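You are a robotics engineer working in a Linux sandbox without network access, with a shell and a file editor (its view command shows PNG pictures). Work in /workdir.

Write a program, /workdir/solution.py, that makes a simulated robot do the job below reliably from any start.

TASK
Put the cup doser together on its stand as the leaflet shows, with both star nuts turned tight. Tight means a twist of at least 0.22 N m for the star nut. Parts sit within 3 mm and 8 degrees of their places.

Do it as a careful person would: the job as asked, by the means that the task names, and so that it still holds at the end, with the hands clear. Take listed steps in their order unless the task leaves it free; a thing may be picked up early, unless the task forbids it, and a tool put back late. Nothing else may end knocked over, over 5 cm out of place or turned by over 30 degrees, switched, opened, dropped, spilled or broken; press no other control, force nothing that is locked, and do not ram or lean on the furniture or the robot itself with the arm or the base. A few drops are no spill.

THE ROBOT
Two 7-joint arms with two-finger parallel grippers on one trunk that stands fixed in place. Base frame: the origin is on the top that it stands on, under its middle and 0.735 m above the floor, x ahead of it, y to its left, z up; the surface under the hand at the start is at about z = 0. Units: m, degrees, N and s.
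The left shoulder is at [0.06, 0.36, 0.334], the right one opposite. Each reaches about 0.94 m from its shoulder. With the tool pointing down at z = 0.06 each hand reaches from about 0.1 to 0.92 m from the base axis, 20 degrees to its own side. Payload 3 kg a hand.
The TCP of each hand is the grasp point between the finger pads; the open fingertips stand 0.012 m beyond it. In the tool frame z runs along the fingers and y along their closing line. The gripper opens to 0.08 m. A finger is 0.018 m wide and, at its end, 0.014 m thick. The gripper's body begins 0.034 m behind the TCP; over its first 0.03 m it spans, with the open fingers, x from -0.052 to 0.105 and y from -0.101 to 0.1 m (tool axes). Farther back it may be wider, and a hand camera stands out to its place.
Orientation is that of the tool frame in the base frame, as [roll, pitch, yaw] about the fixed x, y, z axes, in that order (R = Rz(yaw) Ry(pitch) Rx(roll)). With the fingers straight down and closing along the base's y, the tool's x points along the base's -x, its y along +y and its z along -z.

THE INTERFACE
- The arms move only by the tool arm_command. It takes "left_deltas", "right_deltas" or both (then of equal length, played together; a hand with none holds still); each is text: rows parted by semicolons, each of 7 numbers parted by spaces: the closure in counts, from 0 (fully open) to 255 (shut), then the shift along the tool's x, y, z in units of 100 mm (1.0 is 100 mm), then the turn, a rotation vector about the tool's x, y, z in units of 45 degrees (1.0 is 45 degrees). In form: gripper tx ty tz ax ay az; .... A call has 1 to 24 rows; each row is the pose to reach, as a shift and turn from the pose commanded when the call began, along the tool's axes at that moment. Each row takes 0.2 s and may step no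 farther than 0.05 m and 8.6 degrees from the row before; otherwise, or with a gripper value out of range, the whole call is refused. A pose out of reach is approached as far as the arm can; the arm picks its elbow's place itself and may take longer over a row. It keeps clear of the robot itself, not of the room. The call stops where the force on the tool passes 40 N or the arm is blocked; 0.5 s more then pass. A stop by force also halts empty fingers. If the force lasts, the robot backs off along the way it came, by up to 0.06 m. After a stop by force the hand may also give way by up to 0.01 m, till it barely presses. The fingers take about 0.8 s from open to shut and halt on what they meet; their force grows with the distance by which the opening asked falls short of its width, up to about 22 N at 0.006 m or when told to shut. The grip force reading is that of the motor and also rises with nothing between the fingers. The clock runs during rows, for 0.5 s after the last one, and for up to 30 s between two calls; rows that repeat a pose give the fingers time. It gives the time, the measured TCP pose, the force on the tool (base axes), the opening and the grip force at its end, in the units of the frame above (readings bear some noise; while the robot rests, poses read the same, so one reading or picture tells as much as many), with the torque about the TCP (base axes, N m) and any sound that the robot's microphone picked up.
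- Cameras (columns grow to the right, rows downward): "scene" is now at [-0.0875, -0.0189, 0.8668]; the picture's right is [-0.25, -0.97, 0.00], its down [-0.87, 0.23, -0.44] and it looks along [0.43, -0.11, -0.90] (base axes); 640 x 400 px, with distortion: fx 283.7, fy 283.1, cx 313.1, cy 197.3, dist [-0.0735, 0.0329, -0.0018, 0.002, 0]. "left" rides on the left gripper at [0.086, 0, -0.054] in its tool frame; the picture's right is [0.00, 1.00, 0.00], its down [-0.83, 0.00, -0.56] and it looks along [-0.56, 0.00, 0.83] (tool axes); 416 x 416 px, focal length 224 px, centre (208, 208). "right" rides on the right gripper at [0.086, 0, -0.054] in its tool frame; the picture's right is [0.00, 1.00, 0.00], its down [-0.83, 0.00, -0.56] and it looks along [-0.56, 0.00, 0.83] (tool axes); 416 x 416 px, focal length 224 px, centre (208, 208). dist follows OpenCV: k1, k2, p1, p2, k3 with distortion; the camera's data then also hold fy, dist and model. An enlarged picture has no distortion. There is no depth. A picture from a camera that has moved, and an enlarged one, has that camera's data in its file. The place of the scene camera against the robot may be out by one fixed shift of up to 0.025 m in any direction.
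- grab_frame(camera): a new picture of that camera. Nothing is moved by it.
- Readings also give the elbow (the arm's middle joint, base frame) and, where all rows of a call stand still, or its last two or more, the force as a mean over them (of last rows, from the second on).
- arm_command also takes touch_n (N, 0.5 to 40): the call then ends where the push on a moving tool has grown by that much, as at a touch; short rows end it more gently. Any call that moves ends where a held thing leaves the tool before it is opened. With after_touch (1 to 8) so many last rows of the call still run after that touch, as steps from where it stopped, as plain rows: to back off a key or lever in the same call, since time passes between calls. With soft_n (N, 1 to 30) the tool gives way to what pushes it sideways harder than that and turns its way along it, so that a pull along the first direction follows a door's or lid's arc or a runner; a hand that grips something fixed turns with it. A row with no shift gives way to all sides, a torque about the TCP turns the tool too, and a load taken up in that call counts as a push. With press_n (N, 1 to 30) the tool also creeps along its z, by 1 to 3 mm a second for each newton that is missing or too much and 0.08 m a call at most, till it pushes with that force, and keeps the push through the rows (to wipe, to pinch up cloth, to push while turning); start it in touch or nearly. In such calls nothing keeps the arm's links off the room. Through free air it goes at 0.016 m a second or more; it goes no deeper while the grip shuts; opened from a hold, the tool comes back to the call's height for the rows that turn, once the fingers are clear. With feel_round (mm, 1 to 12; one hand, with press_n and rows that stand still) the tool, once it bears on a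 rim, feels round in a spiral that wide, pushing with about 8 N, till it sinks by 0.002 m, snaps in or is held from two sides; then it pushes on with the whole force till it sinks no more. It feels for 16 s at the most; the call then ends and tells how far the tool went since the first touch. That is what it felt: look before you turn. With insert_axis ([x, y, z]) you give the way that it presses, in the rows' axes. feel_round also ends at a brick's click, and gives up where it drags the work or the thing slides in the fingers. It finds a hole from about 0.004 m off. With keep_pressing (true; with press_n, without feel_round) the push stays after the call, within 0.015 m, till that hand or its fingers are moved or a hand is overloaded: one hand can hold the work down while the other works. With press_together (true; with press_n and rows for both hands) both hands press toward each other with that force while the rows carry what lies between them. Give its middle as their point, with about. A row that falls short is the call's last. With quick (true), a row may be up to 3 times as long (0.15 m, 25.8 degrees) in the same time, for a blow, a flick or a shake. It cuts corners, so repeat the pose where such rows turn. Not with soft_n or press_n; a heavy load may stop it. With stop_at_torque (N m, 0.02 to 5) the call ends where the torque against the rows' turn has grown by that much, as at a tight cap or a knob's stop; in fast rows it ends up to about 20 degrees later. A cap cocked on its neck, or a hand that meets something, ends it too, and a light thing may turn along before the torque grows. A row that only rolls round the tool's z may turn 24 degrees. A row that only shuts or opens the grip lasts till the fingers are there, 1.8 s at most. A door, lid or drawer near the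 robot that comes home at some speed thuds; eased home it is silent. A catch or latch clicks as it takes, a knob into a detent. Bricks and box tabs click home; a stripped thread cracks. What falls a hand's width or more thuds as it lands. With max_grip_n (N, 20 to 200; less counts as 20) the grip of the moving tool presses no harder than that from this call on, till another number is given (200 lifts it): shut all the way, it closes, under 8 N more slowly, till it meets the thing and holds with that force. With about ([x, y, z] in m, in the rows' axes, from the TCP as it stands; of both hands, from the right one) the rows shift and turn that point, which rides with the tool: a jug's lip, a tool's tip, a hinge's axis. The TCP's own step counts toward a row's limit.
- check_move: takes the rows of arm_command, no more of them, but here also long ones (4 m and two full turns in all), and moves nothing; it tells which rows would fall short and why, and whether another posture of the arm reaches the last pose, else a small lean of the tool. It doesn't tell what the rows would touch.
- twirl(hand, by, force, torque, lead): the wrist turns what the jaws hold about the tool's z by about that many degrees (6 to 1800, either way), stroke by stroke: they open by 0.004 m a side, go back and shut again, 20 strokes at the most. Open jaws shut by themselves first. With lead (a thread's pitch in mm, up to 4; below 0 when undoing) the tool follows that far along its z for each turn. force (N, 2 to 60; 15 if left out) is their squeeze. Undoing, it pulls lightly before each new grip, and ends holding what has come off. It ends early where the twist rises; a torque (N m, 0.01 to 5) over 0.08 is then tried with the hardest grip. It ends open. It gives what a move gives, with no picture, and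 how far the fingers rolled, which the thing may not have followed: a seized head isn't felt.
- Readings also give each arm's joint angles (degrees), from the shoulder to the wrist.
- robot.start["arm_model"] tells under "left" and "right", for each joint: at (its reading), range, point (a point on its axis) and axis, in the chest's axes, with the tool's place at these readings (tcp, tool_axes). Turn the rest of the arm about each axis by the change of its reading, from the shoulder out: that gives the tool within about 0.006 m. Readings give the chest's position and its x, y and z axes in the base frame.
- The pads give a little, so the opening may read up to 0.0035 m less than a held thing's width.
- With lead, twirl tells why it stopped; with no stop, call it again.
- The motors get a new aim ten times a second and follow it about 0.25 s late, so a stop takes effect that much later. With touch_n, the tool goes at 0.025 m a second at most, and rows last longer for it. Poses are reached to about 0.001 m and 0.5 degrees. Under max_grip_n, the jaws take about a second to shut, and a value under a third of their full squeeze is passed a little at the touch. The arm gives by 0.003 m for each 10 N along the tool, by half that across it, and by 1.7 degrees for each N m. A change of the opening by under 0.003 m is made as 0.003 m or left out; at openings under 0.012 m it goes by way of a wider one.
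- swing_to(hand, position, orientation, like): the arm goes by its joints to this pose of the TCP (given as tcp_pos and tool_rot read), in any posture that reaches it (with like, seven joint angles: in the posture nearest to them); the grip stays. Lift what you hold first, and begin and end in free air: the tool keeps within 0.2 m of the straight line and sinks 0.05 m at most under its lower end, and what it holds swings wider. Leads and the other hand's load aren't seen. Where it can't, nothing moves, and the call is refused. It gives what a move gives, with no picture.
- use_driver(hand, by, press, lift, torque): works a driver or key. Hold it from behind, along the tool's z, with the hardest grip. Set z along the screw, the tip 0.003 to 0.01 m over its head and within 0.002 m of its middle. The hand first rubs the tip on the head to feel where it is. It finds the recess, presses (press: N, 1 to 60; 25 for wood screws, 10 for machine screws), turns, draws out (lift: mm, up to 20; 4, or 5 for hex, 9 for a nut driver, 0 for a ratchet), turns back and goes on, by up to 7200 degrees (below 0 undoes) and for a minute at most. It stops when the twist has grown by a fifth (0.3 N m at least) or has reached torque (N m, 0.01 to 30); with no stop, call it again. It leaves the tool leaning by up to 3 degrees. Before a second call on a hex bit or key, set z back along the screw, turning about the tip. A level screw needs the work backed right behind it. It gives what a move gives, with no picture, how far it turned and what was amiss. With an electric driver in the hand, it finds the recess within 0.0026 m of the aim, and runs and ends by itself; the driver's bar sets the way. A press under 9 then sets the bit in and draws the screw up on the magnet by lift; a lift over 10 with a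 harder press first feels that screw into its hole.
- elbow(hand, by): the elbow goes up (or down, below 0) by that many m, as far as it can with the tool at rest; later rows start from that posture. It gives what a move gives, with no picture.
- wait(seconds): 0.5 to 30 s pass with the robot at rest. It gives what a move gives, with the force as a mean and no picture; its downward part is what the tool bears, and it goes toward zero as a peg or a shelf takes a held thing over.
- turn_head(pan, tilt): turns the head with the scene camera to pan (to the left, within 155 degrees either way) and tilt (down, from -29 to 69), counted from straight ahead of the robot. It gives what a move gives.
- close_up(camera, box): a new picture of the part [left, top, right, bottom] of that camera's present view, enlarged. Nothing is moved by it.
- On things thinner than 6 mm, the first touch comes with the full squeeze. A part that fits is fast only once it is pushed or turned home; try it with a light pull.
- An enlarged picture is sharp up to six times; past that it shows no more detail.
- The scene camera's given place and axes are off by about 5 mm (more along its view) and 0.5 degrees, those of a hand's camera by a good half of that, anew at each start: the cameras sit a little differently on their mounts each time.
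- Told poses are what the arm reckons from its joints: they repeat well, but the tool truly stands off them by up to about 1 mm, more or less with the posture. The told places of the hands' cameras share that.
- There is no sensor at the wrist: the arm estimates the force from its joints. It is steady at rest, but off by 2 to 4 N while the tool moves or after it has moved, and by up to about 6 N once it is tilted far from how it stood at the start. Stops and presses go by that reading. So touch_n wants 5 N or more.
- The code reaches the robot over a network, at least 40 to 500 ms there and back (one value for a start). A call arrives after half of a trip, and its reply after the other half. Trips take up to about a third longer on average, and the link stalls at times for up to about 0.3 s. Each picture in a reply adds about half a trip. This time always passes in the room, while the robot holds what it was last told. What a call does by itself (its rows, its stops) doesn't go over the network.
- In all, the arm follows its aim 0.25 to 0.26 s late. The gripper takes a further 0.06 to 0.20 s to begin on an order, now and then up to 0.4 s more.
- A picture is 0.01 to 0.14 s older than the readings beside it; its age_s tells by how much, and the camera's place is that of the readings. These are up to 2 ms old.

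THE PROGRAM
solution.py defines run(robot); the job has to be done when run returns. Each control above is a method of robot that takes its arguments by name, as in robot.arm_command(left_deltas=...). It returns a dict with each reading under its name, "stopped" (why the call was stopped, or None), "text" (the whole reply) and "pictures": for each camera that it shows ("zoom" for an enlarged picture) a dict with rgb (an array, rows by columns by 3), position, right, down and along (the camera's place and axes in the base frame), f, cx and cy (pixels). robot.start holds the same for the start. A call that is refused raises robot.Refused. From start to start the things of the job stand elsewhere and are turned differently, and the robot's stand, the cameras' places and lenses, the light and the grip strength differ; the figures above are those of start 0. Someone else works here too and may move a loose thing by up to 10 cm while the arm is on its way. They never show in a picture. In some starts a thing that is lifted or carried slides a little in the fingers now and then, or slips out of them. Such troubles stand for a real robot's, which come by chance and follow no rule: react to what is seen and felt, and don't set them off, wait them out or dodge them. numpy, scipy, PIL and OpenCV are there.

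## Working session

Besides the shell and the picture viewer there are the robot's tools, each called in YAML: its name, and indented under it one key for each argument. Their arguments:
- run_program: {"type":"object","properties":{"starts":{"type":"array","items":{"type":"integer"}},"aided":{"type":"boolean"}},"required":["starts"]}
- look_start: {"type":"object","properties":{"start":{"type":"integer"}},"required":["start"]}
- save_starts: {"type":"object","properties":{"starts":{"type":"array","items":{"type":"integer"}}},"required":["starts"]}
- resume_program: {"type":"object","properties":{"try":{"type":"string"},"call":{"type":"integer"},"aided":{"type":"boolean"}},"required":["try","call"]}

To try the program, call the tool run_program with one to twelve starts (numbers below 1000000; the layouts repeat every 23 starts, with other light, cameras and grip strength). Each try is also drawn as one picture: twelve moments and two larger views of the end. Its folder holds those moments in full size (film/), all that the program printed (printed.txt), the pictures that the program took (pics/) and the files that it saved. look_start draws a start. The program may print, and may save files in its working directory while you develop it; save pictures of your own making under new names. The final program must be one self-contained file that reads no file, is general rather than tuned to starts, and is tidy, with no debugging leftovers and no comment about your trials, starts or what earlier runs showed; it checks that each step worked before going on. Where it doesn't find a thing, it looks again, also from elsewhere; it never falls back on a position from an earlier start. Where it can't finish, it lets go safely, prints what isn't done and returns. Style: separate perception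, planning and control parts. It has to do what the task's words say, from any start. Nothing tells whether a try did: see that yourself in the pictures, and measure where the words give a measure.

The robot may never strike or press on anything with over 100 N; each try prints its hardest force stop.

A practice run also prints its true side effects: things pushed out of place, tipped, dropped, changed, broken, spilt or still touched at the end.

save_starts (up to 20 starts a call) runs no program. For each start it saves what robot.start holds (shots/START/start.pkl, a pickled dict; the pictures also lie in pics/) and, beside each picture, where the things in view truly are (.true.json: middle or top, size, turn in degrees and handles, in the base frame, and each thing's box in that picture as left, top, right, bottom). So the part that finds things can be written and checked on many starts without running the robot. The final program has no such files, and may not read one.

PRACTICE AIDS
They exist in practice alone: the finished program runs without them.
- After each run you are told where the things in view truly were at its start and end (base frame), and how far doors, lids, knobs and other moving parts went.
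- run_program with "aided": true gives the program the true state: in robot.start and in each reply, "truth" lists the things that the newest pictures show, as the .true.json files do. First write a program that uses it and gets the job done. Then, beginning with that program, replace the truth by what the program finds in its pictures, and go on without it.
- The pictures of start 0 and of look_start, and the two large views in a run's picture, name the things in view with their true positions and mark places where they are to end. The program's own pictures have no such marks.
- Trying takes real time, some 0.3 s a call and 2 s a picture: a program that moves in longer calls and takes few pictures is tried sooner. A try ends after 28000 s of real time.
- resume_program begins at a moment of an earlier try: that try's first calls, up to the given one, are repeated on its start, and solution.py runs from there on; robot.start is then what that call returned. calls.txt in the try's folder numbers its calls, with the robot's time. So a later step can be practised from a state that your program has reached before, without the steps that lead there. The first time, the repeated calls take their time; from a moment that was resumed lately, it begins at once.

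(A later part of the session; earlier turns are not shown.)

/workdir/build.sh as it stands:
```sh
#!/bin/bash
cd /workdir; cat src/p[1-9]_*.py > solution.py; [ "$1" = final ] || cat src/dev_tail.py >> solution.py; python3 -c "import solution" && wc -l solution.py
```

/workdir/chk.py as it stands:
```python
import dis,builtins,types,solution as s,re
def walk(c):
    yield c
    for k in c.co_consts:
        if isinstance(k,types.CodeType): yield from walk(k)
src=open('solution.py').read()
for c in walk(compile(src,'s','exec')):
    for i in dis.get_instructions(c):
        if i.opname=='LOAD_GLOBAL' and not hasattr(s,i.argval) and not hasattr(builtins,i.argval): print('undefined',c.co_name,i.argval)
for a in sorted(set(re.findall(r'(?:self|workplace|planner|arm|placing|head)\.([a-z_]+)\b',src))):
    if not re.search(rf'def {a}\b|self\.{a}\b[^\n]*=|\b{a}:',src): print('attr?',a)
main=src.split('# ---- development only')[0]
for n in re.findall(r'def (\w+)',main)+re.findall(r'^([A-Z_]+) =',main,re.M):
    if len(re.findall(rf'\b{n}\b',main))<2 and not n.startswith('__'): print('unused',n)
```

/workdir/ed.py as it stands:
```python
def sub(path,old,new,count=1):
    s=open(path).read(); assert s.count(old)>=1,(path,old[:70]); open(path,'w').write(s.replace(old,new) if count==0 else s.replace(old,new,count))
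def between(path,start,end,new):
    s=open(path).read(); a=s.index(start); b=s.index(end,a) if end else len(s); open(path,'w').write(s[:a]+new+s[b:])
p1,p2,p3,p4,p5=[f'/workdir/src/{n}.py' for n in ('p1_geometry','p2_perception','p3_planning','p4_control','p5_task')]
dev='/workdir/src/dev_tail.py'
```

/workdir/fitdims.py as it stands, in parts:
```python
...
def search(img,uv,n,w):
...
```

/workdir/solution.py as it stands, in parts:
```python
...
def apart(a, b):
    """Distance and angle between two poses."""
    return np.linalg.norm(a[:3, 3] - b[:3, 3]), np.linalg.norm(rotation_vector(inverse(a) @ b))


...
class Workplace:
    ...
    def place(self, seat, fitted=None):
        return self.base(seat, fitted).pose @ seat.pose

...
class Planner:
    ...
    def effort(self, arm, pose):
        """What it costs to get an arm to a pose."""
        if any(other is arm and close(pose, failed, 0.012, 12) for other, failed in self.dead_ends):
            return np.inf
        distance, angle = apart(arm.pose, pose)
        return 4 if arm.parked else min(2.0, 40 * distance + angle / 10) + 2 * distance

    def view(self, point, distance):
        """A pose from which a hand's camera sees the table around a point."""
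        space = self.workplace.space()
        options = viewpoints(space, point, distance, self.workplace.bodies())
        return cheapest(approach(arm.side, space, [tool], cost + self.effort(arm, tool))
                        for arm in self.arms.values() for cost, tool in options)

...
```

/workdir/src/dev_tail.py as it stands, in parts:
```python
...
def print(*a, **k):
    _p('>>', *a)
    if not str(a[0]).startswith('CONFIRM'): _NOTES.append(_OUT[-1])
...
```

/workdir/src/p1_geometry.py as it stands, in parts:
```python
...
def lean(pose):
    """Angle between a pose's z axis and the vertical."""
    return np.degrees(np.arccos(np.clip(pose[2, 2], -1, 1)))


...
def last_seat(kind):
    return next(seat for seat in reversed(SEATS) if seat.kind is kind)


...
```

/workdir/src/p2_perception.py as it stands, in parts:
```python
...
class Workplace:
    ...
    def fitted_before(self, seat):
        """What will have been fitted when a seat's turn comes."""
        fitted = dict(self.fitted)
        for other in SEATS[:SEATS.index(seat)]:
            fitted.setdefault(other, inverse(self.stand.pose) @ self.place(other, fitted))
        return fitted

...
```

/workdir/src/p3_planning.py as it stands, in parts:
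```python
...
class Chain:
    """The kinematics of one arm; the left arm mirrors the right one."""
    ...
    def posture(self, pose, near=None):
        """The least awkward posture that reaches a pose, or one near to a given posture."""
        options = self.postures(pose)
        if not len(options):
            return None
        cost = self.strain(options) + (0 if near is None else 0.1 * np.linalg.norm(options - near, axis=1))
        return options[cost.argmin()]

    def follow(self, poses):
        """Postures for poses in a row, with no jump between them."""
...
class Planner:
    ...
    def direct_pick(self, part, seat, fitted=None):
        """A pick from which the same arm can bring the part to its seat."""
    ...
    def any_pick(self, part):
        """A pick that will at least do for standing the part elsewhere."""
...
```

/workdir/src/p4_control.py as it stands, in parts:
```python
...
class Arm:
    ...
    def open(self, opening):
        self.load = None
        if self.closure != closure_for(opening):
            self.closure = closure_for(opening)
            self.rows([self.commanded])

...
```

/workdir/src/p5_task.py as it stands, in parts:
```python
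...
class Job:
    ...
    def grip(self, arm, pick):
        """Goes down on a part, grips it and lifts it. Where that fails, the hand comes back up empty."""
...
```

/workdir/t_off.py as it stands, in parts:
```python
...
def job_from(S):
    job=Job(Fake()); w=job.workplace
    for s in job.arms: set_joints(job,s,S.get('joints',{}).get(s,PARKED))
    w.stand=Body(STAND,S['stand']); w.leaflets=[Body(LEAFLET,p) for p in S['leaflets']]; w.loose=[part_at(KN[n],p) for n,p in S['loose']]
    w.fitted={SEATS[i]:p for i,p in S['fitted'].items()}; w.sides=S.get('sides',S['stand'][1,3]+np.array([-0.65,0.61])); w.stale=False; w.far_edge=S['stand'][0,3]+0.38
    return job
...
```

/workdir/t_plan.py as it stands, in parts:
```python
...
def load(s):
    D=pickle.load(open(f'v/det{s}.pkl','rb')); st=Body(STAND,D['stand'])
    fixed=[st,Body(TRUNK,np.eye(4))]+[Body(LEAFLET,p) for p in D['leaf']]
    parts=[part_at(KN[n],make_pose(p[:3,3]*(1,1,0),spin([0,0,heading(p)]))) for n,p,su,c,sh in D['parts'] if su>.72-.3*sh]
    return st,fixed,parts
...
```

View /workdir/runs/040_start345/film.png

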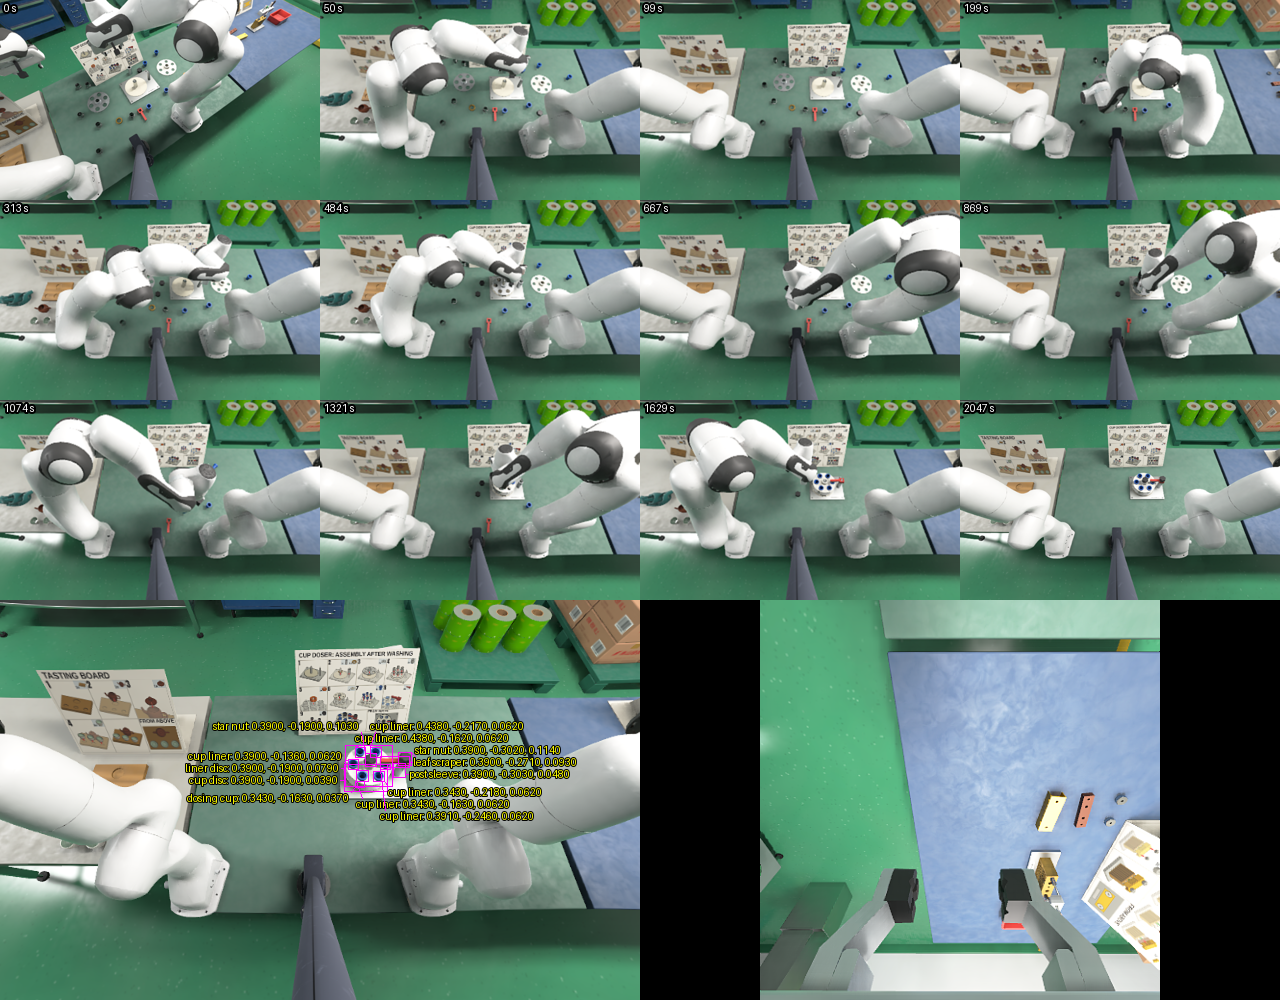

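```bash
cd /workdir && cat > t23.py <<'E'
import glob,re,collections
ok=collections.Counter(); bad=collections.Counter()
for f in sorted(glob.glob('runs/0[34][05790]*/dev.txt')):
    q=None
    for l in open(f):
        m=re.search(r'swung True \w+ \d+ \[([^\]]*)\] dq \[([^\]]*)\]',l)
        if m: q=[float(x) for x in m.group(1).split()]; q4=round(q[3]-float(m.group(2).split()[3]))
        if '] grip ' in l and q and q4>=164: ok[q4]+=1; (q4>=170) and print(f[5:17],l.strip()[:120])
        if 'cannot go in that way' in l: bad[q4]+=1
print(sorted(ok.items())); print(sorted(bad.items()))
E
python3 t23.py | tail -32
cat > t24.py <<'E'
exec(open('/workdir/t_off.py').read())
d,S=pickle.load(open('layouts.pkl','rb'))[0]
job=job_from(dict(S,joints={})); w=job.workplace
part=[p for p in w.loose if p.kind.name=='dose spacer'][0]; seat=last_seat(part.kind); w.fitted=w.fitted_before(seat)
for n in range(8):
    p=job.planner.direct_pick(part,seat); a=job.planner.any_pick(part)
    print(n,p.way.side,round(p.way.cost,1),p.way.posture.round(),'|',a.way.side,round(a.cost,1),round(180-lean(a.grip.poses[-1])),a.way.posture.round())
    if n==0: print(Chain('right').follow(p.grip.poses).round())
    job.planner.dead_ends.append((job.arms[p.way.side],p.way.poses[0]))
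E
python3 t24.py
```

```text
039_start330 [246] grip left dosing cup [0.367, 0.409] cost 9.9 tilt 0 q [ 13.5 -11.  -27.4 171.6 -16.   18.6 -28.1] t=481.1 real=612
039_start330 [354] grip right dose spacer [0.324, -0.519] cost 30.6 tilt 0 q [ 16.9 -16.5 -59.4 170.4 -38.1  22.7 -35.4] t=676.7 real
039_start332 [748] grip right cup liner [0.36, -0.43] cost 23.6 tilt 0 q [-29.8 -11.6  20.4 172.2  11.8  19.3 -65.8] t=1363.8 real=19
039_start332 [802] grip right cup liner [0.36, -0.428] cost 26.1 tilt 0 q [ 12.5 -12.4 -31.8 172.1 -20.8  19.4 -44.2] t=1459.1 real=2
039_start332 [894] grip right cup liner [0.36, -0.429] cost 28.0 tilt 0 q [ 17.4 -13.3 -37.8 171.9 -23.7  20.2 -42.6] t=1627.7 real=2
039_start333 [618] grip right cup liner [0.196, -0.636] cost 26.8 tilt 0 q [-55.2 -10.8 -10.3 172.5  -5.4  18.3 -60.5] t=1109.4 real=
039_start333 [672] grip right cup liner [0.36, -0.425] cost 28.1 tilt 0 q [-13.9 -11.3   1.9 172.9   0.9  18.3 -57.7] t=1203.8 real=1
039_start334 [161] grip left thrust ring [0.19, 0.649] cost 71.4 tilt 0 q [-63.6  -9.9  -2.6 171.   -0.7  19.  -50.3] t=346.0 real=49
039_start334 [285] grip left dosing cup [0.279, 0.571] cost 14.3 tilt 0 q [-20.1 -12.3 -29.3 172.7 -17.4  18.9 -47.4] t=574.0 real=70
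039_start334 [386] grip left dosing cup [0.358, 0.39] cost 21.4 tilt 0 q [  35.6  -16.8  -52.6  171.8  -36.9   22.9 -176.1] t=768.3 r
039_start335 [636] grip right liner disc [0.348, -0.444] cost 12.7 tilt 0 q [  3.7 -13.3 -25.7 173.8 -17.9  19.3 -53.6] t=1285.5 real
039_start336 [500] grip right cup liner [0.296, -0.539] cost 25.4 tilt 0 q [   4.7  -18.4  -54.   172.5  -40.4   23.6 -174.9] t=999.6
039_start336 [824] grip right star nut [0.359, -0.435] cost 11.7 tilt 0 q [-31.1 -11.3  20.7 172.   12.3  19.4 -52.7] t=1789.3 real=1
039_start339 [297] grip left dosing cup [0.285, 0.502] cost 5.6 tilt 10 q [-33.1 -12.4   0.4 171.    2.1  31.4   5.7] t=500.6 real=66
039_start339 [580] grip right cup liner [0.364, -0.421] cost 23.8 tilt 0 q [-14.7 -11.6   3.5 173.2   2.   18.  -57.9] t=935.9 real=1
039_start340 [609] grip right dosing cup [0.125, -0.056] cost 9.4 tilt 0 q [ 49.6 -12.5  35.1 171.6  21.3  20.1 -41.2] t=1103.2 real=
039_start340 [943] grip right cup liner [0.352, -0.483] cost 22.9 tilt 0 q [-43.3 -11.   24.5 171.2  13.7  19.2 -47.2] t=1596.7 real=
039_start341 [674] grip right cup liner [0.359, -0.436] cost 27.6 tilt 0 q [-37.5 -11.9  28.7 172.   16.8  19.2 -70.4] t=1294.0 real=
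040_start342 [784] grip right cup liner [0.359, -0.381] cost 28.5 tilt 0 q [  38.8  -17.7  -54.8  171.9  -38.9   23.1 -173.2] t=1215.
040_start343 [545] grip right cup liner [0.381, -0.416] cost 22.3 tilt 0 q [-30.3  -9.4  23.  169.7  10.7  19.3 -47.9] t=1053.5 real=
040_start344 [270] grip left dosing cup [0.367, 0.438] cost 8.9 tilt 0 q [ -5.8  -9.7 -10.4 170.8  -5.3  18.8 -40.9] t=470.3 real=100
040_start345 [525] grip right dose spacer [0.274, -0.559] cost 35.4 tilt 0 q [-76.5 -16.7  44.6 173.8  33.7  21.4  85. ] t=830.9 real
040_start345 [927] grip right cup liner [0.36, -0.429] cost 27.9 tilt 0 q [-27.1 -11.4  17.4 172.3   9.8  19.1 -64.4] t=1483.2 real=2
040_start346 [172] grip left cup disc [0.304, 0.161] cost 45.2 tilt 0 q [ 52.6 -10.6 -16.1 171.5  -8.5  19.  -44.3] t=352.2 real=645 
040_start348 [298] grip left dosing cup [0.292, 0.566] cost 11.0 tilt 0 q [-11.2 -12.3 -37.3 171.8 -21.9  19.3 -42.2] t=534.9 real=10
040_start348 [694] grip right cup liner [0.375, -0.379] cost 22.9 tilt 0 q [-11.9  -9.8  10.2 171.3   6.6  18.3 -53.2] t=1204.6 real=
040_start348 [729] grip right cup liner [0.33, -0.464] cost 29.5 tilt 0 q [-60.4 -18.8  52.2 173.7  40.7  23.4  71.9] t=1262.3 real=2
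040_start352 [296] grip left dosing cup [0.292, 0.571] cost 10.2 tilt 0 q [-20.6 -10.8 -26.5 171.1 -15.5  19.3 -32. ] t=579.6 real=11
040_start353 [237] grip left dosing cup [0.367, 0.409] cost 9.9 tilt 0 q [  9.7 -11.  -23.4 171.8 -13.   18.9 -31.1] t=419.8 real=877
040_start353 [343] grip right dose spacer [0.324, -0.519] cost 30.6 tilt 0 q [ 14.3 -16.  -55.9 170.5 -36.5  22.9 -36.2] t=596.3 real
[(164, 18), (165, 13), (166, 23), (167, 19), (168, 21), (169, 13), (170, 7), (171, 17), (172, 60)]
[(124, 2), (125, 2), (163, 1), (170, 3), (171, 4), (172, 41)]
0 right 10.3 [  7. -23. -65. 172. -50.  27. -24.] | right 7.6 10 [-44.  -8.   1. 166.  -1.  32.  -2.]
[[  7. -23. -65. 172. -50.  27. -24.]
 [-50.  10.  -3. 170. -34.  -1. -34.]
 [-40.  17. -12. 169. -32.  -6. -34.]]
1 right 10.4 [  7. -23. -65. 172. -50.  27. -10.] | right 7.6 10 [-44.  -8.   1. 166.  -1.  32.  -2.]
2 right 10.5 [  7. -23. -65. 172. -50.  27.   6.] | right 7.6 10 [-44.  -8.   1. 166.  -1.  32.  -2.]
3 right 10.6 [  7. -23. -65. 172. -50.  27.  20.] | right 7.6 10 [-44.  -8.   1. 166.  -1.  32.  -2.]
4 right 10.7 [  7. -23. -65. 172. -50.  27.  36.] | right 7.6 10 [-44.  -8.   1. 166.  -1.  32.  -2.]
5 right 10.7 [   7.  -23.  -65.  172.  -50.   27. -130.] | right 7.6 10 [-44.  -8.   1. 166.  -1.  32.  -2.]
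6 right 10.8 [  7. -23. -65. 172. -50.  27.  50.] | right 7.6 10 [-44.  -8.   1. 166.  -1.  32.  -2.]
7 right 10.8 [   7.  -23.  -65.  172.  -50.   27. -144.] | right 7.6 10 [-44.  -8.   1. 166.  -1.  32.  -2.]
```

```bash
cd /workdir && python3 - <<'E'
exec(open('ed.py').read())
between(p3,"    def effort(self, arm, pose):","    def view(self, point, distance):",'''    def effort(self, arm, pose):
        """What it costs to get an arm to a pose; more for each time that it has failed at that place."""
        failures = [failed for other, failed in self.dead_ends if other is arm and apart(pose, failed)[0] < 0.012]
        if any(apart(pose, failed)[1] < 12 for failed in failures):
            return np.inf
        distance, angle = apart(arm.pose, pose)
        return 5 * len(failures) + (4 if arm.parked else min(2.0, 40 * distance + angle / 10) + 2 * distance)

''')
E
python3 t24.py | tail -7 | head -3; ./build.sh final && python3 chk.py; awk 'length>120' solution.py | wc -l; grep -n -i -E "pickle|\bopen\('|\.load\(|truth|debug|trial|earlier run|start [0-9]|TODO|import " solution.py; grep -n "print(" solution.py; sed -n 1,40p solution.py; cp solution.py solution_041.py; rm -rf src_041; cp -r src src_041
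```

```text
1 right 15.4 [  7. -23. -65. 172. -50.  27. -10.] | right 7.6 10 [-44.  -8.   1. 166.  -1.  32.  -2.]
2 right 20.5 [  7. -23. -65. 172. -50.  27.   6.] | right 7.6 10 [-44.  -8.   1. 166.  -1.  32.  -2.]
3 right 25.6 [  7. -23. -65. 172. -50.  27.  20.] | right 7.6 10 [-44.  -8.   1. 166.  -1.  32.  -2.]
2478 solution.py
0
7:import copy
8:import functools
9:import itertools
10:from dataclasses import dataclass
12:import cv2
13:import numpy as np
14:from scipy.optimize import least_squares
15:from scipy.spatial import cKDTree
16:from scipy.spatial.transform import Rotation
2449:                print(f'Trying again: {setback}.')
2466:            print(f'All is fitted, but {" and ".join(self.doubts)}.' if self.doubts else 'The cup doser is assembled.')
2469:            print(f'Not finished: {setback}. Still to be fitted: {left}.')
2474:            print(f'The arms could not be parked: {setback}.')
"""Assembles the cup doser on its stand, in the order of the leaflet.

Sections: geometry (poses and measured shapes), perception (edge models matched to
pictures), planning (reach and clearance), control (the arms and the head) and the job itself.
Lengths are in metres and angles in degrees, except that shapes are given in millimetres.
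"""
import copy
import functools
import itertools
from dataclasses import dataclass

import cv2
import numpy as np
from scipy.optimize import least_squares
from scipy.spatial import cKDTree
from scipy.spatial.transform import Rotation

MM = 0.001


# --------------------------------------------------------------------------------------
# Geometry
# --------------------------------------------------------------------------------------

def make_pose(position=(0, 0, 0), rotation=np.eye(3)):
    pose = np.eye(4)
    pose[:3, :3], pose[:3, 3] = rotation, position
    return pose


def shift(x=0.0, y=0.0, z=0.0):
    return make_pose((x, y, z))


def spin(rotation_vector):
    return Rotation.from_rotvec(rotation_vector, degrees=True).as_matrix()


def turn(x=0.0, y=0.0, z=0.0):
    return make_pose(rotation=spin([x, y, z]))
```

run_program:
  starts: [354,355,356,357,358,359,360,361,362,363,364,368]

```text
start 354: the program ran to its end; ended at 1726 s after 836 calls; force stops 0; side effects: none; picture: runs/041_start354/film.png
truly, at the start (base frame, m): thrust ring middle [0.235, -0.188, 0.005], turned -62.0 degrees; cup disc middle [0.433, 0.1, 0.013], turned -18.0 degrees; dose spacer middle [0.225, -0.323, 0.007], turned 34.0 degrees; liner disc middle [0.408, -0.497, 0.013], turned 89.0 degrees; dosing cup middle [0.159, -0.064, 0.019], turned 20.0 degrees; cup liner middle [0.559, -0.514, 0.02], turned -76.0 degrees; dosing cup middle [0.334, -0.042, 0.019], turned 105.0 degrees; dosing cup middle [0.273, -0.011, 0.019], turned -88.0 degrees; cup liner middle [0.555, -0.634, 0.02], turned 145.0 degrees; dosing cup middle [0.441, 0.286, 0.019], turned 161.0 degrees; cup liner middle [0.364, -0.744, 0.02], turned -25.0 degrees; dosing cup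 middle [0.074, 0.124, 0.019], turned -125.0 degrees; cup liner middle [0.308, -0.65, 0.02], turned 56.0 degrees; dosing cup middle [0.219, 0.104, 0.019], turned 20.0 degrees; cup liner middle [0.399, -0.653, 0.02], turned 84.0 degrees; post sleeve middle [0.532, -0.307, 0.036], turned -140.0 degrees
truly, at the end (base frame, m): cup disc middle [0.39, -0.19, 0.039], turned -30.0 degrees; liner disc middle [0.39, -0.19, 0.079], turned 151.0 degrees; cup liner middle [0.391, -0.245, 0.062], turned -49.0 degrees; dosing cup middle [0.39, -0.245, 0.037], turned -61.0 degrees; cup liner middle [0.343, -0.217, 0.062], turned -156.0 degrees; cup liner middle [0.438, -0.217, 0.062], turned 115.0 degrees; dosing cup middle [0.39, -0.135, 0.037], turned -19.0 degrees; cup liner middle [0.39, -0.135, 0.062], turned 65.0 degrees; dosing cup middle [0.342, -0.218, 0.037], turned 84.0 degrees; cup liner middle [0.343, -0.163, 0.062], turned 178.0 degrees; dosing cup middle [0.343, -0.162, 0.037], turned 78.0 degrees; cup liner middle [0.438, -0.162, 0.062], turned 159.0 degrees; post sleeve middle [0.39, -0.302, 0.048], turned -121.0 degrees; leaf scraper middle [0.391, -0.27, 0.093], turned -92.0 degrees; star nut middle [0.39, -0.302, 0.114], turned -116.0 degrees; star nut middle [0.39, -0.19, 0.103], turned -67.0 degrees
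Trying again: the right hand cannot go in that way.
The cup doser is assembled.

start 355: the program ran to its end; ended at 1978 s after 897 calls; force stops 0; side effects: none; picture: runs/041_start355/film.png
truly, at the start (base frame, m): thrust ring middle [0.233, -0.059, 0.005], turned -9.0 degrees; cup disc middle [0.429, 0.09, 0.013], turned -97.0 degrees; dose spacer middle [0.105, -0.145, 0.007], turned 164.0 degrees; liner disc middle [0.396, -0.438, 0.013], turned -6.0 degrees; dosing cup middle [0.272, 0.102, 0.019], turned -9.0 degrees; cup liner middle [0.319, -0.756, 0.02], turned -71.0 degrees; dosing cup middle [0.085, -0.01, 0.019], turned 28.0 degrees; cup liner middle [0.203, -0.326, 0.02], turned 30.0 degrees; dosing cup middle [0.39, 0.33, 0.019], turned 172.0 degrees; dosing cup middle [0.491, 0.249, 0.019], turned -120.0 degrees; dosing cup middle [0.278, 0.008, 0.019], turned -125.0 degrees; dosing cup middle [0.58, 0.128, 0.019], turned -12.0 degrees; cup liner middle [0.564, -0.548, 0.02], turned -111.0 degrees; post sleeve middle [0.386, -0.614, 0.036], turned -177.0 degrees; leaf scraper middle [0.533, -0.255, 0.01], turned -61.0 degrees; star nut middle [0.232, -0.246, 0.011], turned -172.0 degrees
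truly, at the end (base frame, m): cup disc middle [0.39, -0.19, 0.039], turned -90.0 degrees; liner disc middle [0.39, -0.19, 0.079], turned 30.0 degrees; cup liner middle [0.437, -0.217, 0.062], turned -42.0 degrees; dosing cup middle [0.343, -0.218, 0.037], turned 27.0 degrees; cup liner middle [0.438, -0.162, 0.062], turned 107.0 degrees; dosing cup middle [0.342, -0.163, 0.037], turned -111.0 degrees; cup liner middle [0.343, -0.218, 0.062], turned -48.0 degrees; cup liner middle [0.39, -0.135, 0.062], turned -160.0 degrees; cup liner middle [0.342, -0.163, 0.062], turned -126.0 degrees; dosing cup middle [0.437, -0.217, 0.037], turned 64.0 degrees; cup liner middle [0.391, -0.245, 0.062], turned -82.0 degrees; post sleeve middle [0.39, -0.303, 0.048], turned -98.0 degrees; leaf scraper middle [0.39, -0.271, 0.093], turned -91.0 degrees; star nut middle [0.39, -0.302, 0.114], turned -48.0 degrees; star nut middle [0.39, -0.19, 0.103], turned 155.0 degrees
The cup doser is assembled.

start 356: the program ran to its end; ended at 1722 s after 757 calls; force stops 0; side effects: none; picture: runs/041_start356/film.png
truly, at the start (base frame, m): thrust ring middle [0.258, -0.002, 0.005], turned -142.0 degrees; cup disc middle [0.406, 0.085, 0.013], turned -83.0 degrees; dose spacer middle [0.238, -0.339, 0.007], turned -76.0 degrees; liner disc middle [0.375, -0.524, 0.013], turned -12.0 degrees; dosing cup middle [0.353, 0.301, 0.019], turned 72.0 degrees; dosing cup middle [0.166, -0.198, 0.019], turned -118.0 degrees; cup liner middle [0.477, -0.71, 0.02], turned 173.0 degrees; dosing cup middle [0.275, 0.194, 0.019], turned -115.0 degrees; cup liner middle [0.661, -0.596, 0.02], turned 10.0 degrees; dosing cup middle [0.27, 0.077, 0.019], turned 115.0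 degrees; cup liner middle [0.577, -0.552, 0.02], turned -29.0 degrees; dosing cup middle [0.176, 0.217, 0.019], turned -127.0 degrees; dosing cup middle [0.461, -0.066, 0.019], turned -4.0 degrees; cup liner middle [0.593, -0.429, 0.02], turned -139.0 degrees; post sleeve middle [0.525, -0.224, 0.036], turned 52.0 degrees; leaf scraper middle [0.588, 0.21, 0.01], turned -55.0 degrees
truly, at the end (base frame, m): cup disc middle [0.39, -0.19, 0.039], turned -149.0 degrees; liner disc middle [0.39, -0.19, 0.079], turned 31.0 degrees; dosing cup middle [0.389, -0.135, 0.037], turned 92.0 degrees; cup liner middle [0.343, -0.219, 0.062], turned -88.0 degrees; dosing cup middle [0.342, -0.163, 0.037], turned -177.0 degrees; cup liner middle [0.389, -0.135, 0.062], turned -89.0 degrees; cup liner middle [0.438, -0.162, 0.062], turned 55.0 degrees; dosing cup middle [0.437, -0.217, 0.037], turned 6.0 degrees; cup liner middle [0.438, -0.217, 0.062], turned -49.0 degrees; cup liner middle [0.343, -0.163, 0.062], turned -60.0 degrees; dosing cup middle [0.391, -0.245, 0.037], turned -20.0 degrees; cup liner middle [0.391, -0.246, 0.062], turned -109.0 degrees; post sleeve middle [0.39, -0.302, 0.048], turned 38.0 degrees; leaf scraper middle [0.39, -0.27, 0.093], turned -91.0 degrees; star nut middle [0.39, -0.19, 0.103], turned -78.0 degrees; star nut middle [0.39, -0.302, 0.114], turned -13.0 degrees
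The cup doser is assembled.

start 357: the program ran to its end; ended at 1814 s after 856 calls; force stops 0; side effects: none; picture: runs/041_start357/film.png
truly, at the start (base frame, m): cup disc middle [0.431, 0.432, 0.013], turned -86.0 degrees; dose spacer middle [0.089, -0.016, 0.007], turned 102.0 degrees; liner disc middle [0.424, -0.084, 0.013], turned 150.0 degrees; dosing cup middle [0.227, 0.237, 0.019], turned 55.0 degrees; cup liner middle [0.219, 0.065, 0.02], turned 129.0 degrees; dosing cup middle [0.477, 0.602, 0.019], turned 170.0 degrees; cup liner middle [0.229, 0.131, 0.02], turned 26.0 degrees; dosing cup middle [0.567, 0.56, 0.019], turned -151.0 degrees; cup liner middle [0.344, -0.318, 0.02], turned 135.0 degrees; dosing cup middle [0.276, 0.496, 0.019], turned 14.0 degrees; cup liner middle [0.406, -0.287, 0.02], turned 71.0 degrees; dosing cup middle [0.645, 0.559, 0.019], turned -108.0 degrees; cup liner middle [0.273, -0.233, 0.02], turned 41.0 degrees; dosing cup middle [0.279, 0.572, 0.019], turned -36.0 degrees; cup liner middle [0.281, -0.159, 0.02], turned 3.0 degrees; post sleeve middle [0.527, 0.247, 0.036], turned -146.0 degrees
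truly, at the end (base frame, m): cup disc middle [0.39, 0.21, 0.039], turned -150.0 degrees; liner disc middle [0.39, 0.21, 0.079], turned 149.0 degrees; cup liner middle [0.391, 0.265, 0.062], turned 113.0 degrees; dosing cup middle [0.438, 0.238, 0.037], turned -114.0 degrees; cup liner middle [0.343, 0.239, 0.062], turned 71.0 degrees; dosing cup middle [0.39, 0.155, 0.037], turned -59.0 degrees; cup liner middle [0.343, 0.184, 0.062], turned -78.0 degrees; dosing cup middle [0.343, 0.183, 0.037], turned 88.0 degrees; cup liner middle [0.439, 0.238, 0.062], turned 72.0 degrees; dosing cup middle [0.438, 0.182, 0.037], turned -80.0 degrees; cup liner middle [0.437, 0.182, 0.062], turned 160.0 degrees; cup liner middle [0.39, 0.155, 0.062], turned 31.0 degrees; post sleeve middle [0.39, 0.097, 0.048], turned -86.0 degrees; leaf scraper middle [0.391, 0.13, 0.093], turned -92.0 degrees; star nut middle [0.39, 0.21, 0.103], turned 60.0 degrees; star nut middle [0.39, 0.098, 0.114], turned 97.0 degrees
Trying again: the cup disc is no longer where it was.
The cup doser is assembled.

start 358: the program ran to its end; ended at 2147 s after 1008 calls; force stops 0; side effects: none; picture: runs/041_start358/film.png
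truly, at the start (base frame, m): thrust ring middle [0.184, 0.125, 0.005], turned -143.0 degrees; cup disc middle [0.409, 0.125, 0.013], turned -170.0 degrees; dose spacer middle [0.525, -0.277, 0.007], turned 140.0 degrees; liner disc middle [0.349, -0.444, 0.013], turned -86.0 degrees; dosing cup middle [0.416, 0.369, 0.019], turned 133.0 degrees; cup liner middle [0.452, -0.29, 0.02], turned 42.0 degrees; cup liner middle [0.436, -0.569, 0.02], turned 74.0 degrees; dosing cup middle [0.454, 0.26, 0.019], turned -40.0 degrees; cup liner middle [0.346, -0.314, 0.02], turned -29.0 degrees; dosing cup middle [0.562, 0.191, 0.019], turned -138.0 degrees; cup liner middle [0.269, -0.305, 0.02], turned 166.0 degrees; dosing cup middle [0.312, 0.27, 0.019], turned 116.0 degrees; dosing cup middle [0.669, 0.228, 0.019], turned 171.0 degrees; cup liner middle [0.626, -0.4, 0.02], turned 113.0 degrees; post sleeve middle [0.537, 0.009, 0.036], turned 110.0 degrees; leaf scraper middle [0.528, -0.14, 0.01], turned 56.0 degrees
truly, at the end (base frame, m): cup disc middle [0.39, -0.09, 0.039], turned 151.0 degrees; liner disc middle [0.39, -0.09, 0.079], turned -28.0 degrees; dosing cup middle [0.342, -0.063, 0.037], turned -3.0 degrees; cup liner middle [0.344, -0.119, 0.062], turned 2.0 degrees; dosing cup middle [0.343, -0.118, 0.037], turned 139.0 degrees; cup liner middle [0.437, -0.062, 0.062], turned 135.0 degrees; dosing cup middle [0.392, -0.145, 0.037], turned -86.0 degrees; cup liner middle [0.392, -0.145, 0.062], turned 3.0 degrees; dosing cup middle [0.437, -0.062, 0.037], turned -20.0 degrees; cup liner middle [0.342, -0.064, 0.062], turned -56.0 degrees; dosing cup middle [0.438, -0.116, 0.037], turned -7.0 degrees; cup liner middle [0.389, -0.035, 0.062],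 turned 0.0 degrees; dosing cup middle [0.389, -0.035, 0.037], turned 113.0 degrees; cup liner middle [0.439, -0.116, 0.062], turned 86.0 degrees; post sleeve middle [0.39, -0.203, 0.048], turned 32.0 degrees; leaf scraper middle [0.391, -0.171, 0.093], turned -92.0 degrees
Trying again: the dosing cup is no longer where it was.
Trying again: the dosing cup slipped out of the fingers.
Trying again: the cup liner slipped out of the fingers.
Trying again: there is no clear way for the left arm.
The cup doser is assembled.

start 359: the program ran to its end; ended at 2153 s after 930 calls; force stops 0; side effects: none; picture: runs/041_start359/film.png
truly, at the start (base frame, m): thrust ring middle [0.171, 0.087, 0.005], turned -146.0 degrees; cup disc middle [0.472, 0.025, 0.013], turned -89.0 degrees; liner disc middle [0.452, -0.448, 0.013], turned -147.0 degrees; dosing cup middle [0.205, -0.146, 0.019], turned 15.0 degrees; cup liner middle [0.296, -0.539, 0.02], turned -23.0 degrees; dosing cup middle [0.348, 0.194, 0.019], turned 176.0 degrees; cup liner middle [0.231, -0.361, 0.02], turned 4.0 degrees; dosing cup middle [0.061, 0.132, 0.019], turned 10.0 degrees; cup liner middle [0.374, -0.648, 0.02], turned -49.0 degrees; dosing cup middle [0.289, 0.038, 0.019], turned -48.0 degrees; cup liner middle [0.221, -0.431, 0.02], turned 92.0 degrees; dosing cup middle [0.564, 0.249, 0.019], turned -136.0 degrees; dosing cup middle [0.415, 0.322, 0.019], turned -112.0 degrees; cup liner middle [0.542, -0.684, 0.02], turned 92.0 degrees; post sleeve middle [0.532, -0.237, 0.036], turned -34.0 degrees; leaf scraper middle [0.539, -0.135, 0.01], turned -82.0 degrees
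truly, at the end (base frame, m): cup disc middle [0.39, -0.19, 0.039], turned -90.0 degrees; liner disc middle [0.39, -0.19, 0.079], turned -90.0 degrees; dosing cup middle [0.343, -0.163, 0.037], turned -45.0 degrees; cup liner middle [0.438, -0.163, 0.062], turned -112.0 degrees; cup liner middle [0.39, -0.135, 0.062], turned 125.0 degrees; dosing cup middle [0.343, -0.218, 0.037], turned -45.0 degrees; cup liner middle [0.391, -0.245, 0.062], turned 12.0 degrees; dosing cup middle [0.391, -0.245, 0.037], turned -92.0 degrees; cup liner middle [0.343, -0.218, 0.062], turned 67.0 degrees; dosing cup middle [0.39, -0.135, 0.037], turned -107.0 degrees; cup liner middle [0.343, -0.162, 0.062], turned 176.0 degrees; cup liner middle [0.437, -0.218, 0.062], turned 90.0 degrees; post sleeve middle [0.39, -0.302, 0.048], turned 0.0 degrees; leaf scraper middle [0.391, -0.27, 0.093], turned -92.0 degrees; star nut middle [0.39, -0.19, 0.103], turned -131.0 degrees; star nut middle [0.39, -0.302, 0.114], turned -17.0 degrees
Trying again: the scraper slipped out of the fingers.
Trying again: the thrust ring is no longer where it was.
The cup doser is assembled.

start 360: the program ran to its end; ended at 3320 s after 1467 calls; force stops 0; side effects: none; picture: runs/041_start360/film.png
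truly, at the start (base frame, m): thrust ring middle [0.172, 0.108, 0.005], turned -14.0 degrees; cup disc middle [0.385, 0.256, 0.013], turned -63.0 degrees; dose spacer middle [0.083, -0.219, 0.007], turned -109.0 degrees; liner disc middle [0.409, -0.251, 0.013], turned -94.0 degrees; dosing cup middle [0.419, 0.408, 0.019], turned 154.0 degrees; cup liner middle [0.263, 0.092, 0.02], turned 73.0 degrees; dosing cup middle [0.223, 0.338, 0.019], turned -81.0 degrees; dosing cup middle [0.535, 0.382, 0.019], turned -1.0 degrees; dosing cup middle [0.599, 0.279, 0.019], turned -43.0 degrees; cup liner middle [0.533, -0.438, 0.02], turned 105.0 degrees; dosing cup middle [0.106, -0.001, 0.019], turned 39.0 degrees; cup liner middle [0.192, -0.363, 0.02], turned 100.0 degrees; cup liner middle [0.243, -0.296, 0.02], turned -162.0 degrees; post sleeve middle [0.591, -0.299, 0.036], turned -68.0 degrees; leaf scraper middle [0.534, 0.115, 0.01], turned -91.0 degrees; star nut middle [0.072, 0.168, 0.011], turned 106.0 degrees
truly, at the end (base frame, m): cup disc middle [0.39, 0.01, 0.039], turned -90.0 degrees; liner disc middle [0.39, 0.01, 0.079], turned -90.0 degrees; dosing cup middle [0.438, 0.038, 0.037], turned -115.0 degrees; cup liner middle [0.391, -0.045, 0.062], turned 43.0 degrees; cup liner middle [0.438, 0.038, 0.062], turned -175.0 degrees; dosing cup middle [0.343, 0.037, 0.037], turned -174.0 degrees; cup liner middle [0.391, 0.065, 0.062], turned -76.0 degrees; dosing cup middle [0.438, -0.017, 0.037], turned 18.0 degrees; cup liner middle [0.438, -0.017, 0.062], turned 90.0 degrees; dosing cup middle [0.391, -0.045, 0.037], turned -47.0 degrees; cup liner middle [0.343, 0.038, 0.062], turned 128.0 degrees; dosing cup middle [0.343, -0.017, 0.037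], turned -132.0 degrees; cup liner middle [0.343, -0.018, 0.062], turned 95.0 degrees; post sleeve middle [0.39, -0.102, 0.048], turned -41.0 degrees; leaf scraper middle [0.39, -0.071, 0.093], turned -91.0 degrees; star nut middle [0.39, -0.102, 0.114], turned 171.0 degrees
Trying again: the dosing cup slipped out of the fingers.
Trying again: the dosing cup is no longer where it was.
Trying again: the dosing cup slipped out of the fingers.
Trying again: the dose spacer slipped out of the fingers.
Trying again: the cup liner slipped out of the fingers.
Trying again: the cup liner slipped out of the fingers.
The cup doser is assembled.

start 361: the program ran to its end; ended at 1501 s after 744 calls; force stops 0; side effects: none; picture: runs/041_start361/film.png
truly, at the start (base frame, m): thrust ring middle [0.21, 0.207, 0.005], turned 25.0 degrees; cup disc middle [0.411, 0.204, 0.013], turned -86.0 degrees; dose spacer middle [0.239, -0.291, 0.007], turned -16.0 degrees; liner disc middle [0.413, -0.353, 0.013], turned 80.0 degrees; dosing cup middle [0.095, 0.077, 0.019], turned -147.0 degrees; cup liner middle [0.426, -0.602, 0.02], turned 113.0 degrees; dosing cup middle [0.234, 0.12, 0.019], turned 120.0 degrees; cup liner middle [0.409, -0.197, 0.02], turned 17.0 degrees; dosing cup middle [0.57, 0.318, 0.019], turned 63.0 degrees; cup liner middle [0.549, -0.376, 0.02], turned -141.0 degrees; dosing cup middle [0.349, 0.342, 0.019], turned -177.0 degrees; cup liner middle [0.495, -0.191, 0.02], turned 130.0 degrees; dosing cup middle [0.491, 0.42, 0.019], turned 140.0 degrees; cup liner middle [0.404, -0.499, 0.02], turned -44.0 degrees; dosing cup middle [0.498, 0.059, 0.019], turned -143.0 degrees; cup liner middle [0.282, -0.369, 0.02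], turned 178.0 degrees
truly, at the end (base frame, m): cup disc middle [0.39, -0.04, 0.039], turned -90.0 degrees; liner disc middle [0.39, -0.04, 0.079], turned 90.0 degrees; cup liner middle [0.438, -0.011, 0.062], turned 174.0 degrees; dosing cup middle [0.39, -0.095, 0.037], turned 64.0 degrees; cup liner middle [0.343, -0.012, 0.062], turned -146.0 degrees; dosing cup middle [0.343, -0.012, 0.037], turned -74.0 degrees; cup liner middle [0.438, -0.067, 0.062], turned -33.0 degrees; dosing cup middle [0.438, -0.012, 0.037], turned -31.0 degrees; cup liner middle [0.39, -0.094, 0.062], turned 76.0 degrees; dosing cup middle [0.342, -0.067, 0.037], turned 51.0 degrees; cup liner middle [0.39, 0.015, 0.062], turned 16.0 degrees; dosing cup middle [0.437, -0.067, 0.037], turned -170.0 degrees; cup liner middle [0.343, -0.067, 0.062], turned 53.0 degrees; post sleeve middle [0.389, -0.152, 0.048], turned 65.0 degrees; leaf scraper middle [0.391, -0.12, 0.093], turned -92.0 degrees; star nut middle [0.39, -0.04, 0.103], turned -61.0 degrees
Trying again: the cup disc is no longer where it was.
The cup doser is assembled.

start 362: the program ran to its end; ended at 2207 s after 1028 calls; force stops 1, the hardest at 41 N; side effects: none; picture: runs/041_start362/film.png
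truly, at the start (base frame, m): thrust ring middle [0.11, 0.203, 0.005], turned 19.0 degrees; cup disc middle [0.422, 0.291, 0.013], turned -86.0 degrees; dose spacer middle [0.065, -0.182, 0.007], turned 95.0 degrees; liner disc middle [0.407, -0.275, 0.013], turned -99.0 degrees; dosing cup middle [0.592, 0.33, 0.019], turned -3.0 degrees; dosing cup middle [0.198, 0.318, 0.019], turned -149.0 degrees; cup liner middle [0.196, -0.387, 0.02], turned 74.0 degrees; dosing cup middle [0.286, 0.503, 0.019], turned -142.0 degrees; cup liner middle [0.243, -0.184, 0.02], turned 134.0 degrees; dosing cup middle [0.627, 0.444, 0.019], turned -63.0 degrees; cup liner middle [0.135, -0.15, 0.02], turned 160.0 degrees; dosing cup middle [0.112, 0.112, 0.019], turned -48.0 degrees; cup liner middle [0.56, -0.311, 0.02], turned 154.0 degrees; dosing cup middle [0.437, 0.426, 0.019], turned 115.0 degrees; cup liner middle [0.363, -0.421, 0.02], turned 51.0 degrees; post sleeve middle [0.464, -0.399, 0.036], turned -105.0 degrees
truly, at the end (base frame, m): cup disc middle [0.39, 0.01, 0.039], turned -90.0 degrees; liner disc middle [0.39, 0.01, 0.079], turned -90.0 degrees; dosing cup middle [0.439, -0.017, 0.037], turned 42.0 degrees; cup liner middle [0.391, 0.066, 0.062], turned 67.0 degrees; dosing cup middle [0.343, 0.038, 0.037], turned -155.0 degrees; cup liner middle [0.342, -0.018, 0.062], turned -154.0 degrees; dosing cup middle [0.39, 0.065, 0.037], turned 163.0 degrees; cup liner middle [0.391, -0.045, 0.062], turned 159.0 degrees; dosing cup middle [0.438, 0.038, 0.037], turned 28.0 degrees; cup liner middle [0.438, -0.018, 0.062], turned 122.0 degrees; cup liner middle [0.438, 0.037, 0.062], turned -176.0 degrees; dosing cup middle [0.343, -0.018, 0.037], turned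 162.0 degrees; cup liner middle [0.343, 0.037, 0.062], turned -167.0 degrees; post sleeve middle [0.39, -0.103, 0.048], turned -75.0 degrees; leaf scraper middle [0.39, -0.071, 0.093], turned -91.0 degrees; star nut middle [0.39, 0.01, 0.103], turned 41.0 degrees
Trying again: the dosing cup slipped out of the fingers.
Trying again: the dose spacer slipped out of the fingers.
Trying again: the cup liner slipped out of the fingers.
Trying again: the star nut slipped out of the fingers.
The cup doser is assembled.

start 363: the program ran to its end; ended at 2091 s after 834 calls; force stops 0; side effects: none; picture: runs/041_start363/film.png
truly, at the start (base frame, m): thrust ring middle [0.162, 0.209, 0.005], turned 65.0 degrees; cup disc middle [0.402, 0.279, 0.013], turned -87.0 degrees; dose spacer middle [0.22, -0.014, 0.007], turned 91.0 degrees; liner disc middle [0.585, -0.312, 0.013], turned 67.0 degrees; dosing cup middle [0.124, -0.056, 0.019], turned 11.0 degrees; cup liner middle [0.222, -0.239, 0.02], turned 92.0 degrees; dosing cup middle [0.11, 0.061, 0.019], turned 116.0 degrees; cup liner middle [0.335, -0.284, 0.02], turned -30.0 degrees; dosing cup middle [0.307, 0.495, 0.019], turned -140.0 degrees; cup liner middle [0.258, -0.387, 0.02], turned 50.0 degrees; dosing cup middle [0.637, 0.426, 0.019], turned 5.0 degrees; cup liner middle [0.425, -0.358, 0.02], turned -110.0 degrees; dosing cup middle [0.27, 0.164, 0.019], turned -6.0 degrees; cup liner middle [0.077, -0.166, 0.02], turned -42.0 degrees; dosing cup middle [0.566, 0.278, 0.019], turned 97.0 degrees; cup liner middle [0.352, -0.483, 0.02], turned -137.0 degrees
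truly, at the end (base frame, m): cup disc middle [0.39, 0.01, 0.039], turned -90.0 degrees; liner disc middle [0.39, 0.01, 0.079], turned 90.0 degrees; dosing cup middle [0.342, 0.037, 0.037], turned -94.0 degrees; cup liner middle [0.342, 0.038, 0.062], turned 153.0 degrees; dosing cup middle [0.437, -0.018, 0.037], turned -65.0 degrees; cup liner middle [0.437, -0.017, 0.062], turned -90.0 degrees; cup liner middle [0.342, -0.018, 0.062], turned 71.0 degrees; dosing cup middle [0.439, 0.038, 0.037], turned 109.0 degrees; cup liner middle [0.391, -0.045, 0.062], turned -65.0 degrees; dosing cup middle [0.391, -0.045, 0.037], turned -67.0 degrees; cup liner middle [0.439, 0.038, 0.062], turned -13.0 degrees; dosing cup middle [0.391, 0.065, 0.037], turned 128.0 degrees; cup liner middle [0.391, 0.065, 0.062], turned -46.0 degrees; post sleeve middle [0.391, -0.102, 0.048], turned -168.0 degrees; leaf scraper middle [0.391, -0.071, 0.093], turned -92.0 degrees; star nut middle [0.39, -0.102, 0.114], turned -19.0 degrees
Trying again: the left hand cannot go in that way.
The cup doser is assembled.

start 364: the program ran to its end; ended at 1965 s after 1000 calls; force stops 0; side effects: none; picture: runs/041_start364/film.png
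truly, at the start (base frame, m): thrust ring middle [0.101, -0.01, 0.005], turned 16.0 degrees; cup disc middle [0.438, 0.044, 0.013], turned -97.0 degrees; dose spacer middle [0.455, -0.697, 0.007], turned 57.0 degrees; liner disc middle [0.349, -0.543, 0.013], turned -1.0 degrees; dosing cup middle [0.272, 0.109, 0.019], turned -146.0 degrees; cup liner middle [0.196, -0.314, 0.02], turned 159.0 degrees; dosing cup middle [0.189, 0.128, 0.019], turned -67.0 degrees; cup liner middle [0.503, -0.322, 0.02], turned -142.0 degrees; dosing cup middle [0.467, 0.289, 0.019], turned -116.0 degrees; dosing cup middle [0.638, 0.133, 0.019], turned 124.0 degrees; cup liner middle [0.536, -0.571, 0.02], turned 80.0 degrees; dosing cup middle [0.306, 0.222, 0.019], turned -131.0 degrees; cup liner middle [0.642, -0.51, 0.02], turned 133.0 degrees; dosing cup middle [0.474, 0.21, 0.019], turned -109.0 degrees; cup liner middle [0.498, -0.465, 0.02], turned -50.0 degrees; post sleeve middle [0.234, -0.395, 0.036], turned -16.0 degrees
truly, at the end (base frame, m): cup disc middle [0.39, -0.19, 0.039], turned -90.0 degrees; liner disc middle [0.39, -0.19, 0.079], turned 90.0 degrees; cup liner middle [0.343, -0.163, 0.062], turned 14.0 degrees; dosing cup middle [0.343, -0.162, 0.037], turned -11.0 degrees; cup liner middle [0.438, -0.218, 0.062], turned 97.0 degrees; dosing cup middle [0.437, -0.163, 0.037], turned 3.0 degrees; cup liner middle [0.343, -0.217, 0.062], turned -48.0 degrees; dosing cup middle [0.39, -0.245, 0.037], turned -58.0 degrees; cup liner middle [0.39, -0.136, 0.062], turned 158.0 degrees; dosing cup middle [0.343, -0.217, 0.037], turned -175.0 degrees; cup liner middle [0.437, -0.163, 0.062], turned 160.0 degrees; dosing cup middle [0.438, -0.218, 0.037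], turned -52.0 degrees; cup liner middle [0.39, -0.245, 0.062], turned -20.0 degrees; post sleeve middle [0.389, -0.302, 0.048], turned -76.0 degrees; leaf scraper middle [0.39, -0.271, 0.093], turned -90.0 degrees; star nut middle [0.39, -0.19, 0.103], turned 37.0 degrees
Trying again: the post sleeve slipped out of the fingers.
Trying again: the thrust ring slipped out of the fingers.
Trying again: the cup disc is no longer where it was.
Trying again: the star nut slipped out of the fingers.
Trying again: the star nut slipped out of the fingers.
The cup doser is assembled.

start 368: the program ran to its end; ended at 1994 s after 1006 calls; force stops 0; side effects: none; picture: runs/041_start368/film.png
truly, at the start (base frame, m): thrust ring middle [0.231, 0.03, 0.005], turned -116.0 degrees; cup disc middle [0.434, 0.091, 0.013], turned -88.0 degrees; dose spacer middle [0.274, -0.558, 0.007], turned 88.0 degrees; liner disc middle [0.417, -0.481, 0.013], turned -91.0 degrees; dosing cup middle [0.399, 0.228, 0.019], turned 143.0 degrees; dosing cup middle [0.122, 0.216, 0.019], turned 88.0 degrees; cup liner middle [0.2, -0.183, 0.02], turned 78.0 degrees; dosing cup middle [0.272, 0.153, 0.019], turned -29.0 degrees; cup liner middle [0.571, -0.486, 0.02], turned -121.0 degrees; dosing cup middle [0.211, -0.058, 0.019], turned 106.0 degrees; cup liner middle [0.464, -0.697, 0.02], turned 78.0 degrees; dosing cup middle [0.593, 0.1, 0.019], turned -73.0 degrees; cup liner middle [0.238, -0.35, 0.02], turned -174.0 degrees; dosing cup middle [0.624, 0.166, 0.019], turned 16.0 degrees; cup liner middle [0.524, -0.35, 0.02], turned -103.0 degrees; post sleeve middle [0.525, -0.218, 0.036], turned 23.0 degrees
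truly, at the end (base frame, m): cup disc middle [0.39, -0.19, 0.039], turned -90.0 degrees; liner disc middle [0.39, -0.19, 0.079], turned -30.0 degrees; dosing cup middle [0.437, -0.218, 0.037], turned 44.0 degrees; cup liner middle [0.343, -0.218, 0.062], turned -8.0 degrees; dosing cup middle [0.343, -0.162, 0.037], turned -126.0 degrees; cup liner middle [0.39, -0.135, 0.062], turned 124.0 degrees; dosing cup middle [0.39, -0.245, 0.037], turned -89.0 degrees; cup liner middle [0.437, -0.217, 0.062], turned -130.0 degrees; cup liner middle [0.437, -0.162, 0.062], turned 153.0 degrees; dosing cup middle [0.391, -0.135, 0.037], turned -45.0 degrees; cup liner middle [0.343, -0.163, 0.062], turned 89.0 degrees; dosing cup middle [0.343, -0.218, 0.037], turned 169.0 degrees; cup liner middle [0.39, -0.245, 0.062], turned -87.0 degrees; post sleeve middle [0.39, -0.302, 0.048], turned -7.0 degrees; leaf scraper middle [0.391, -0.271, 0.093], turned -92.0 degrees; star nut middle [0.39, -0.19, 0.103], turned -47.0 degrees
Trying again: the scraper slipped out of the fingers.
Trying again: the thrust ring is no longer where it was.
Trying again: the dosing cup slipped out of the fingers.
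Trying again: the right hand cannot go in that way.
Trying again: the right hand cannot go in that way.
The cup doser is assembled.
```

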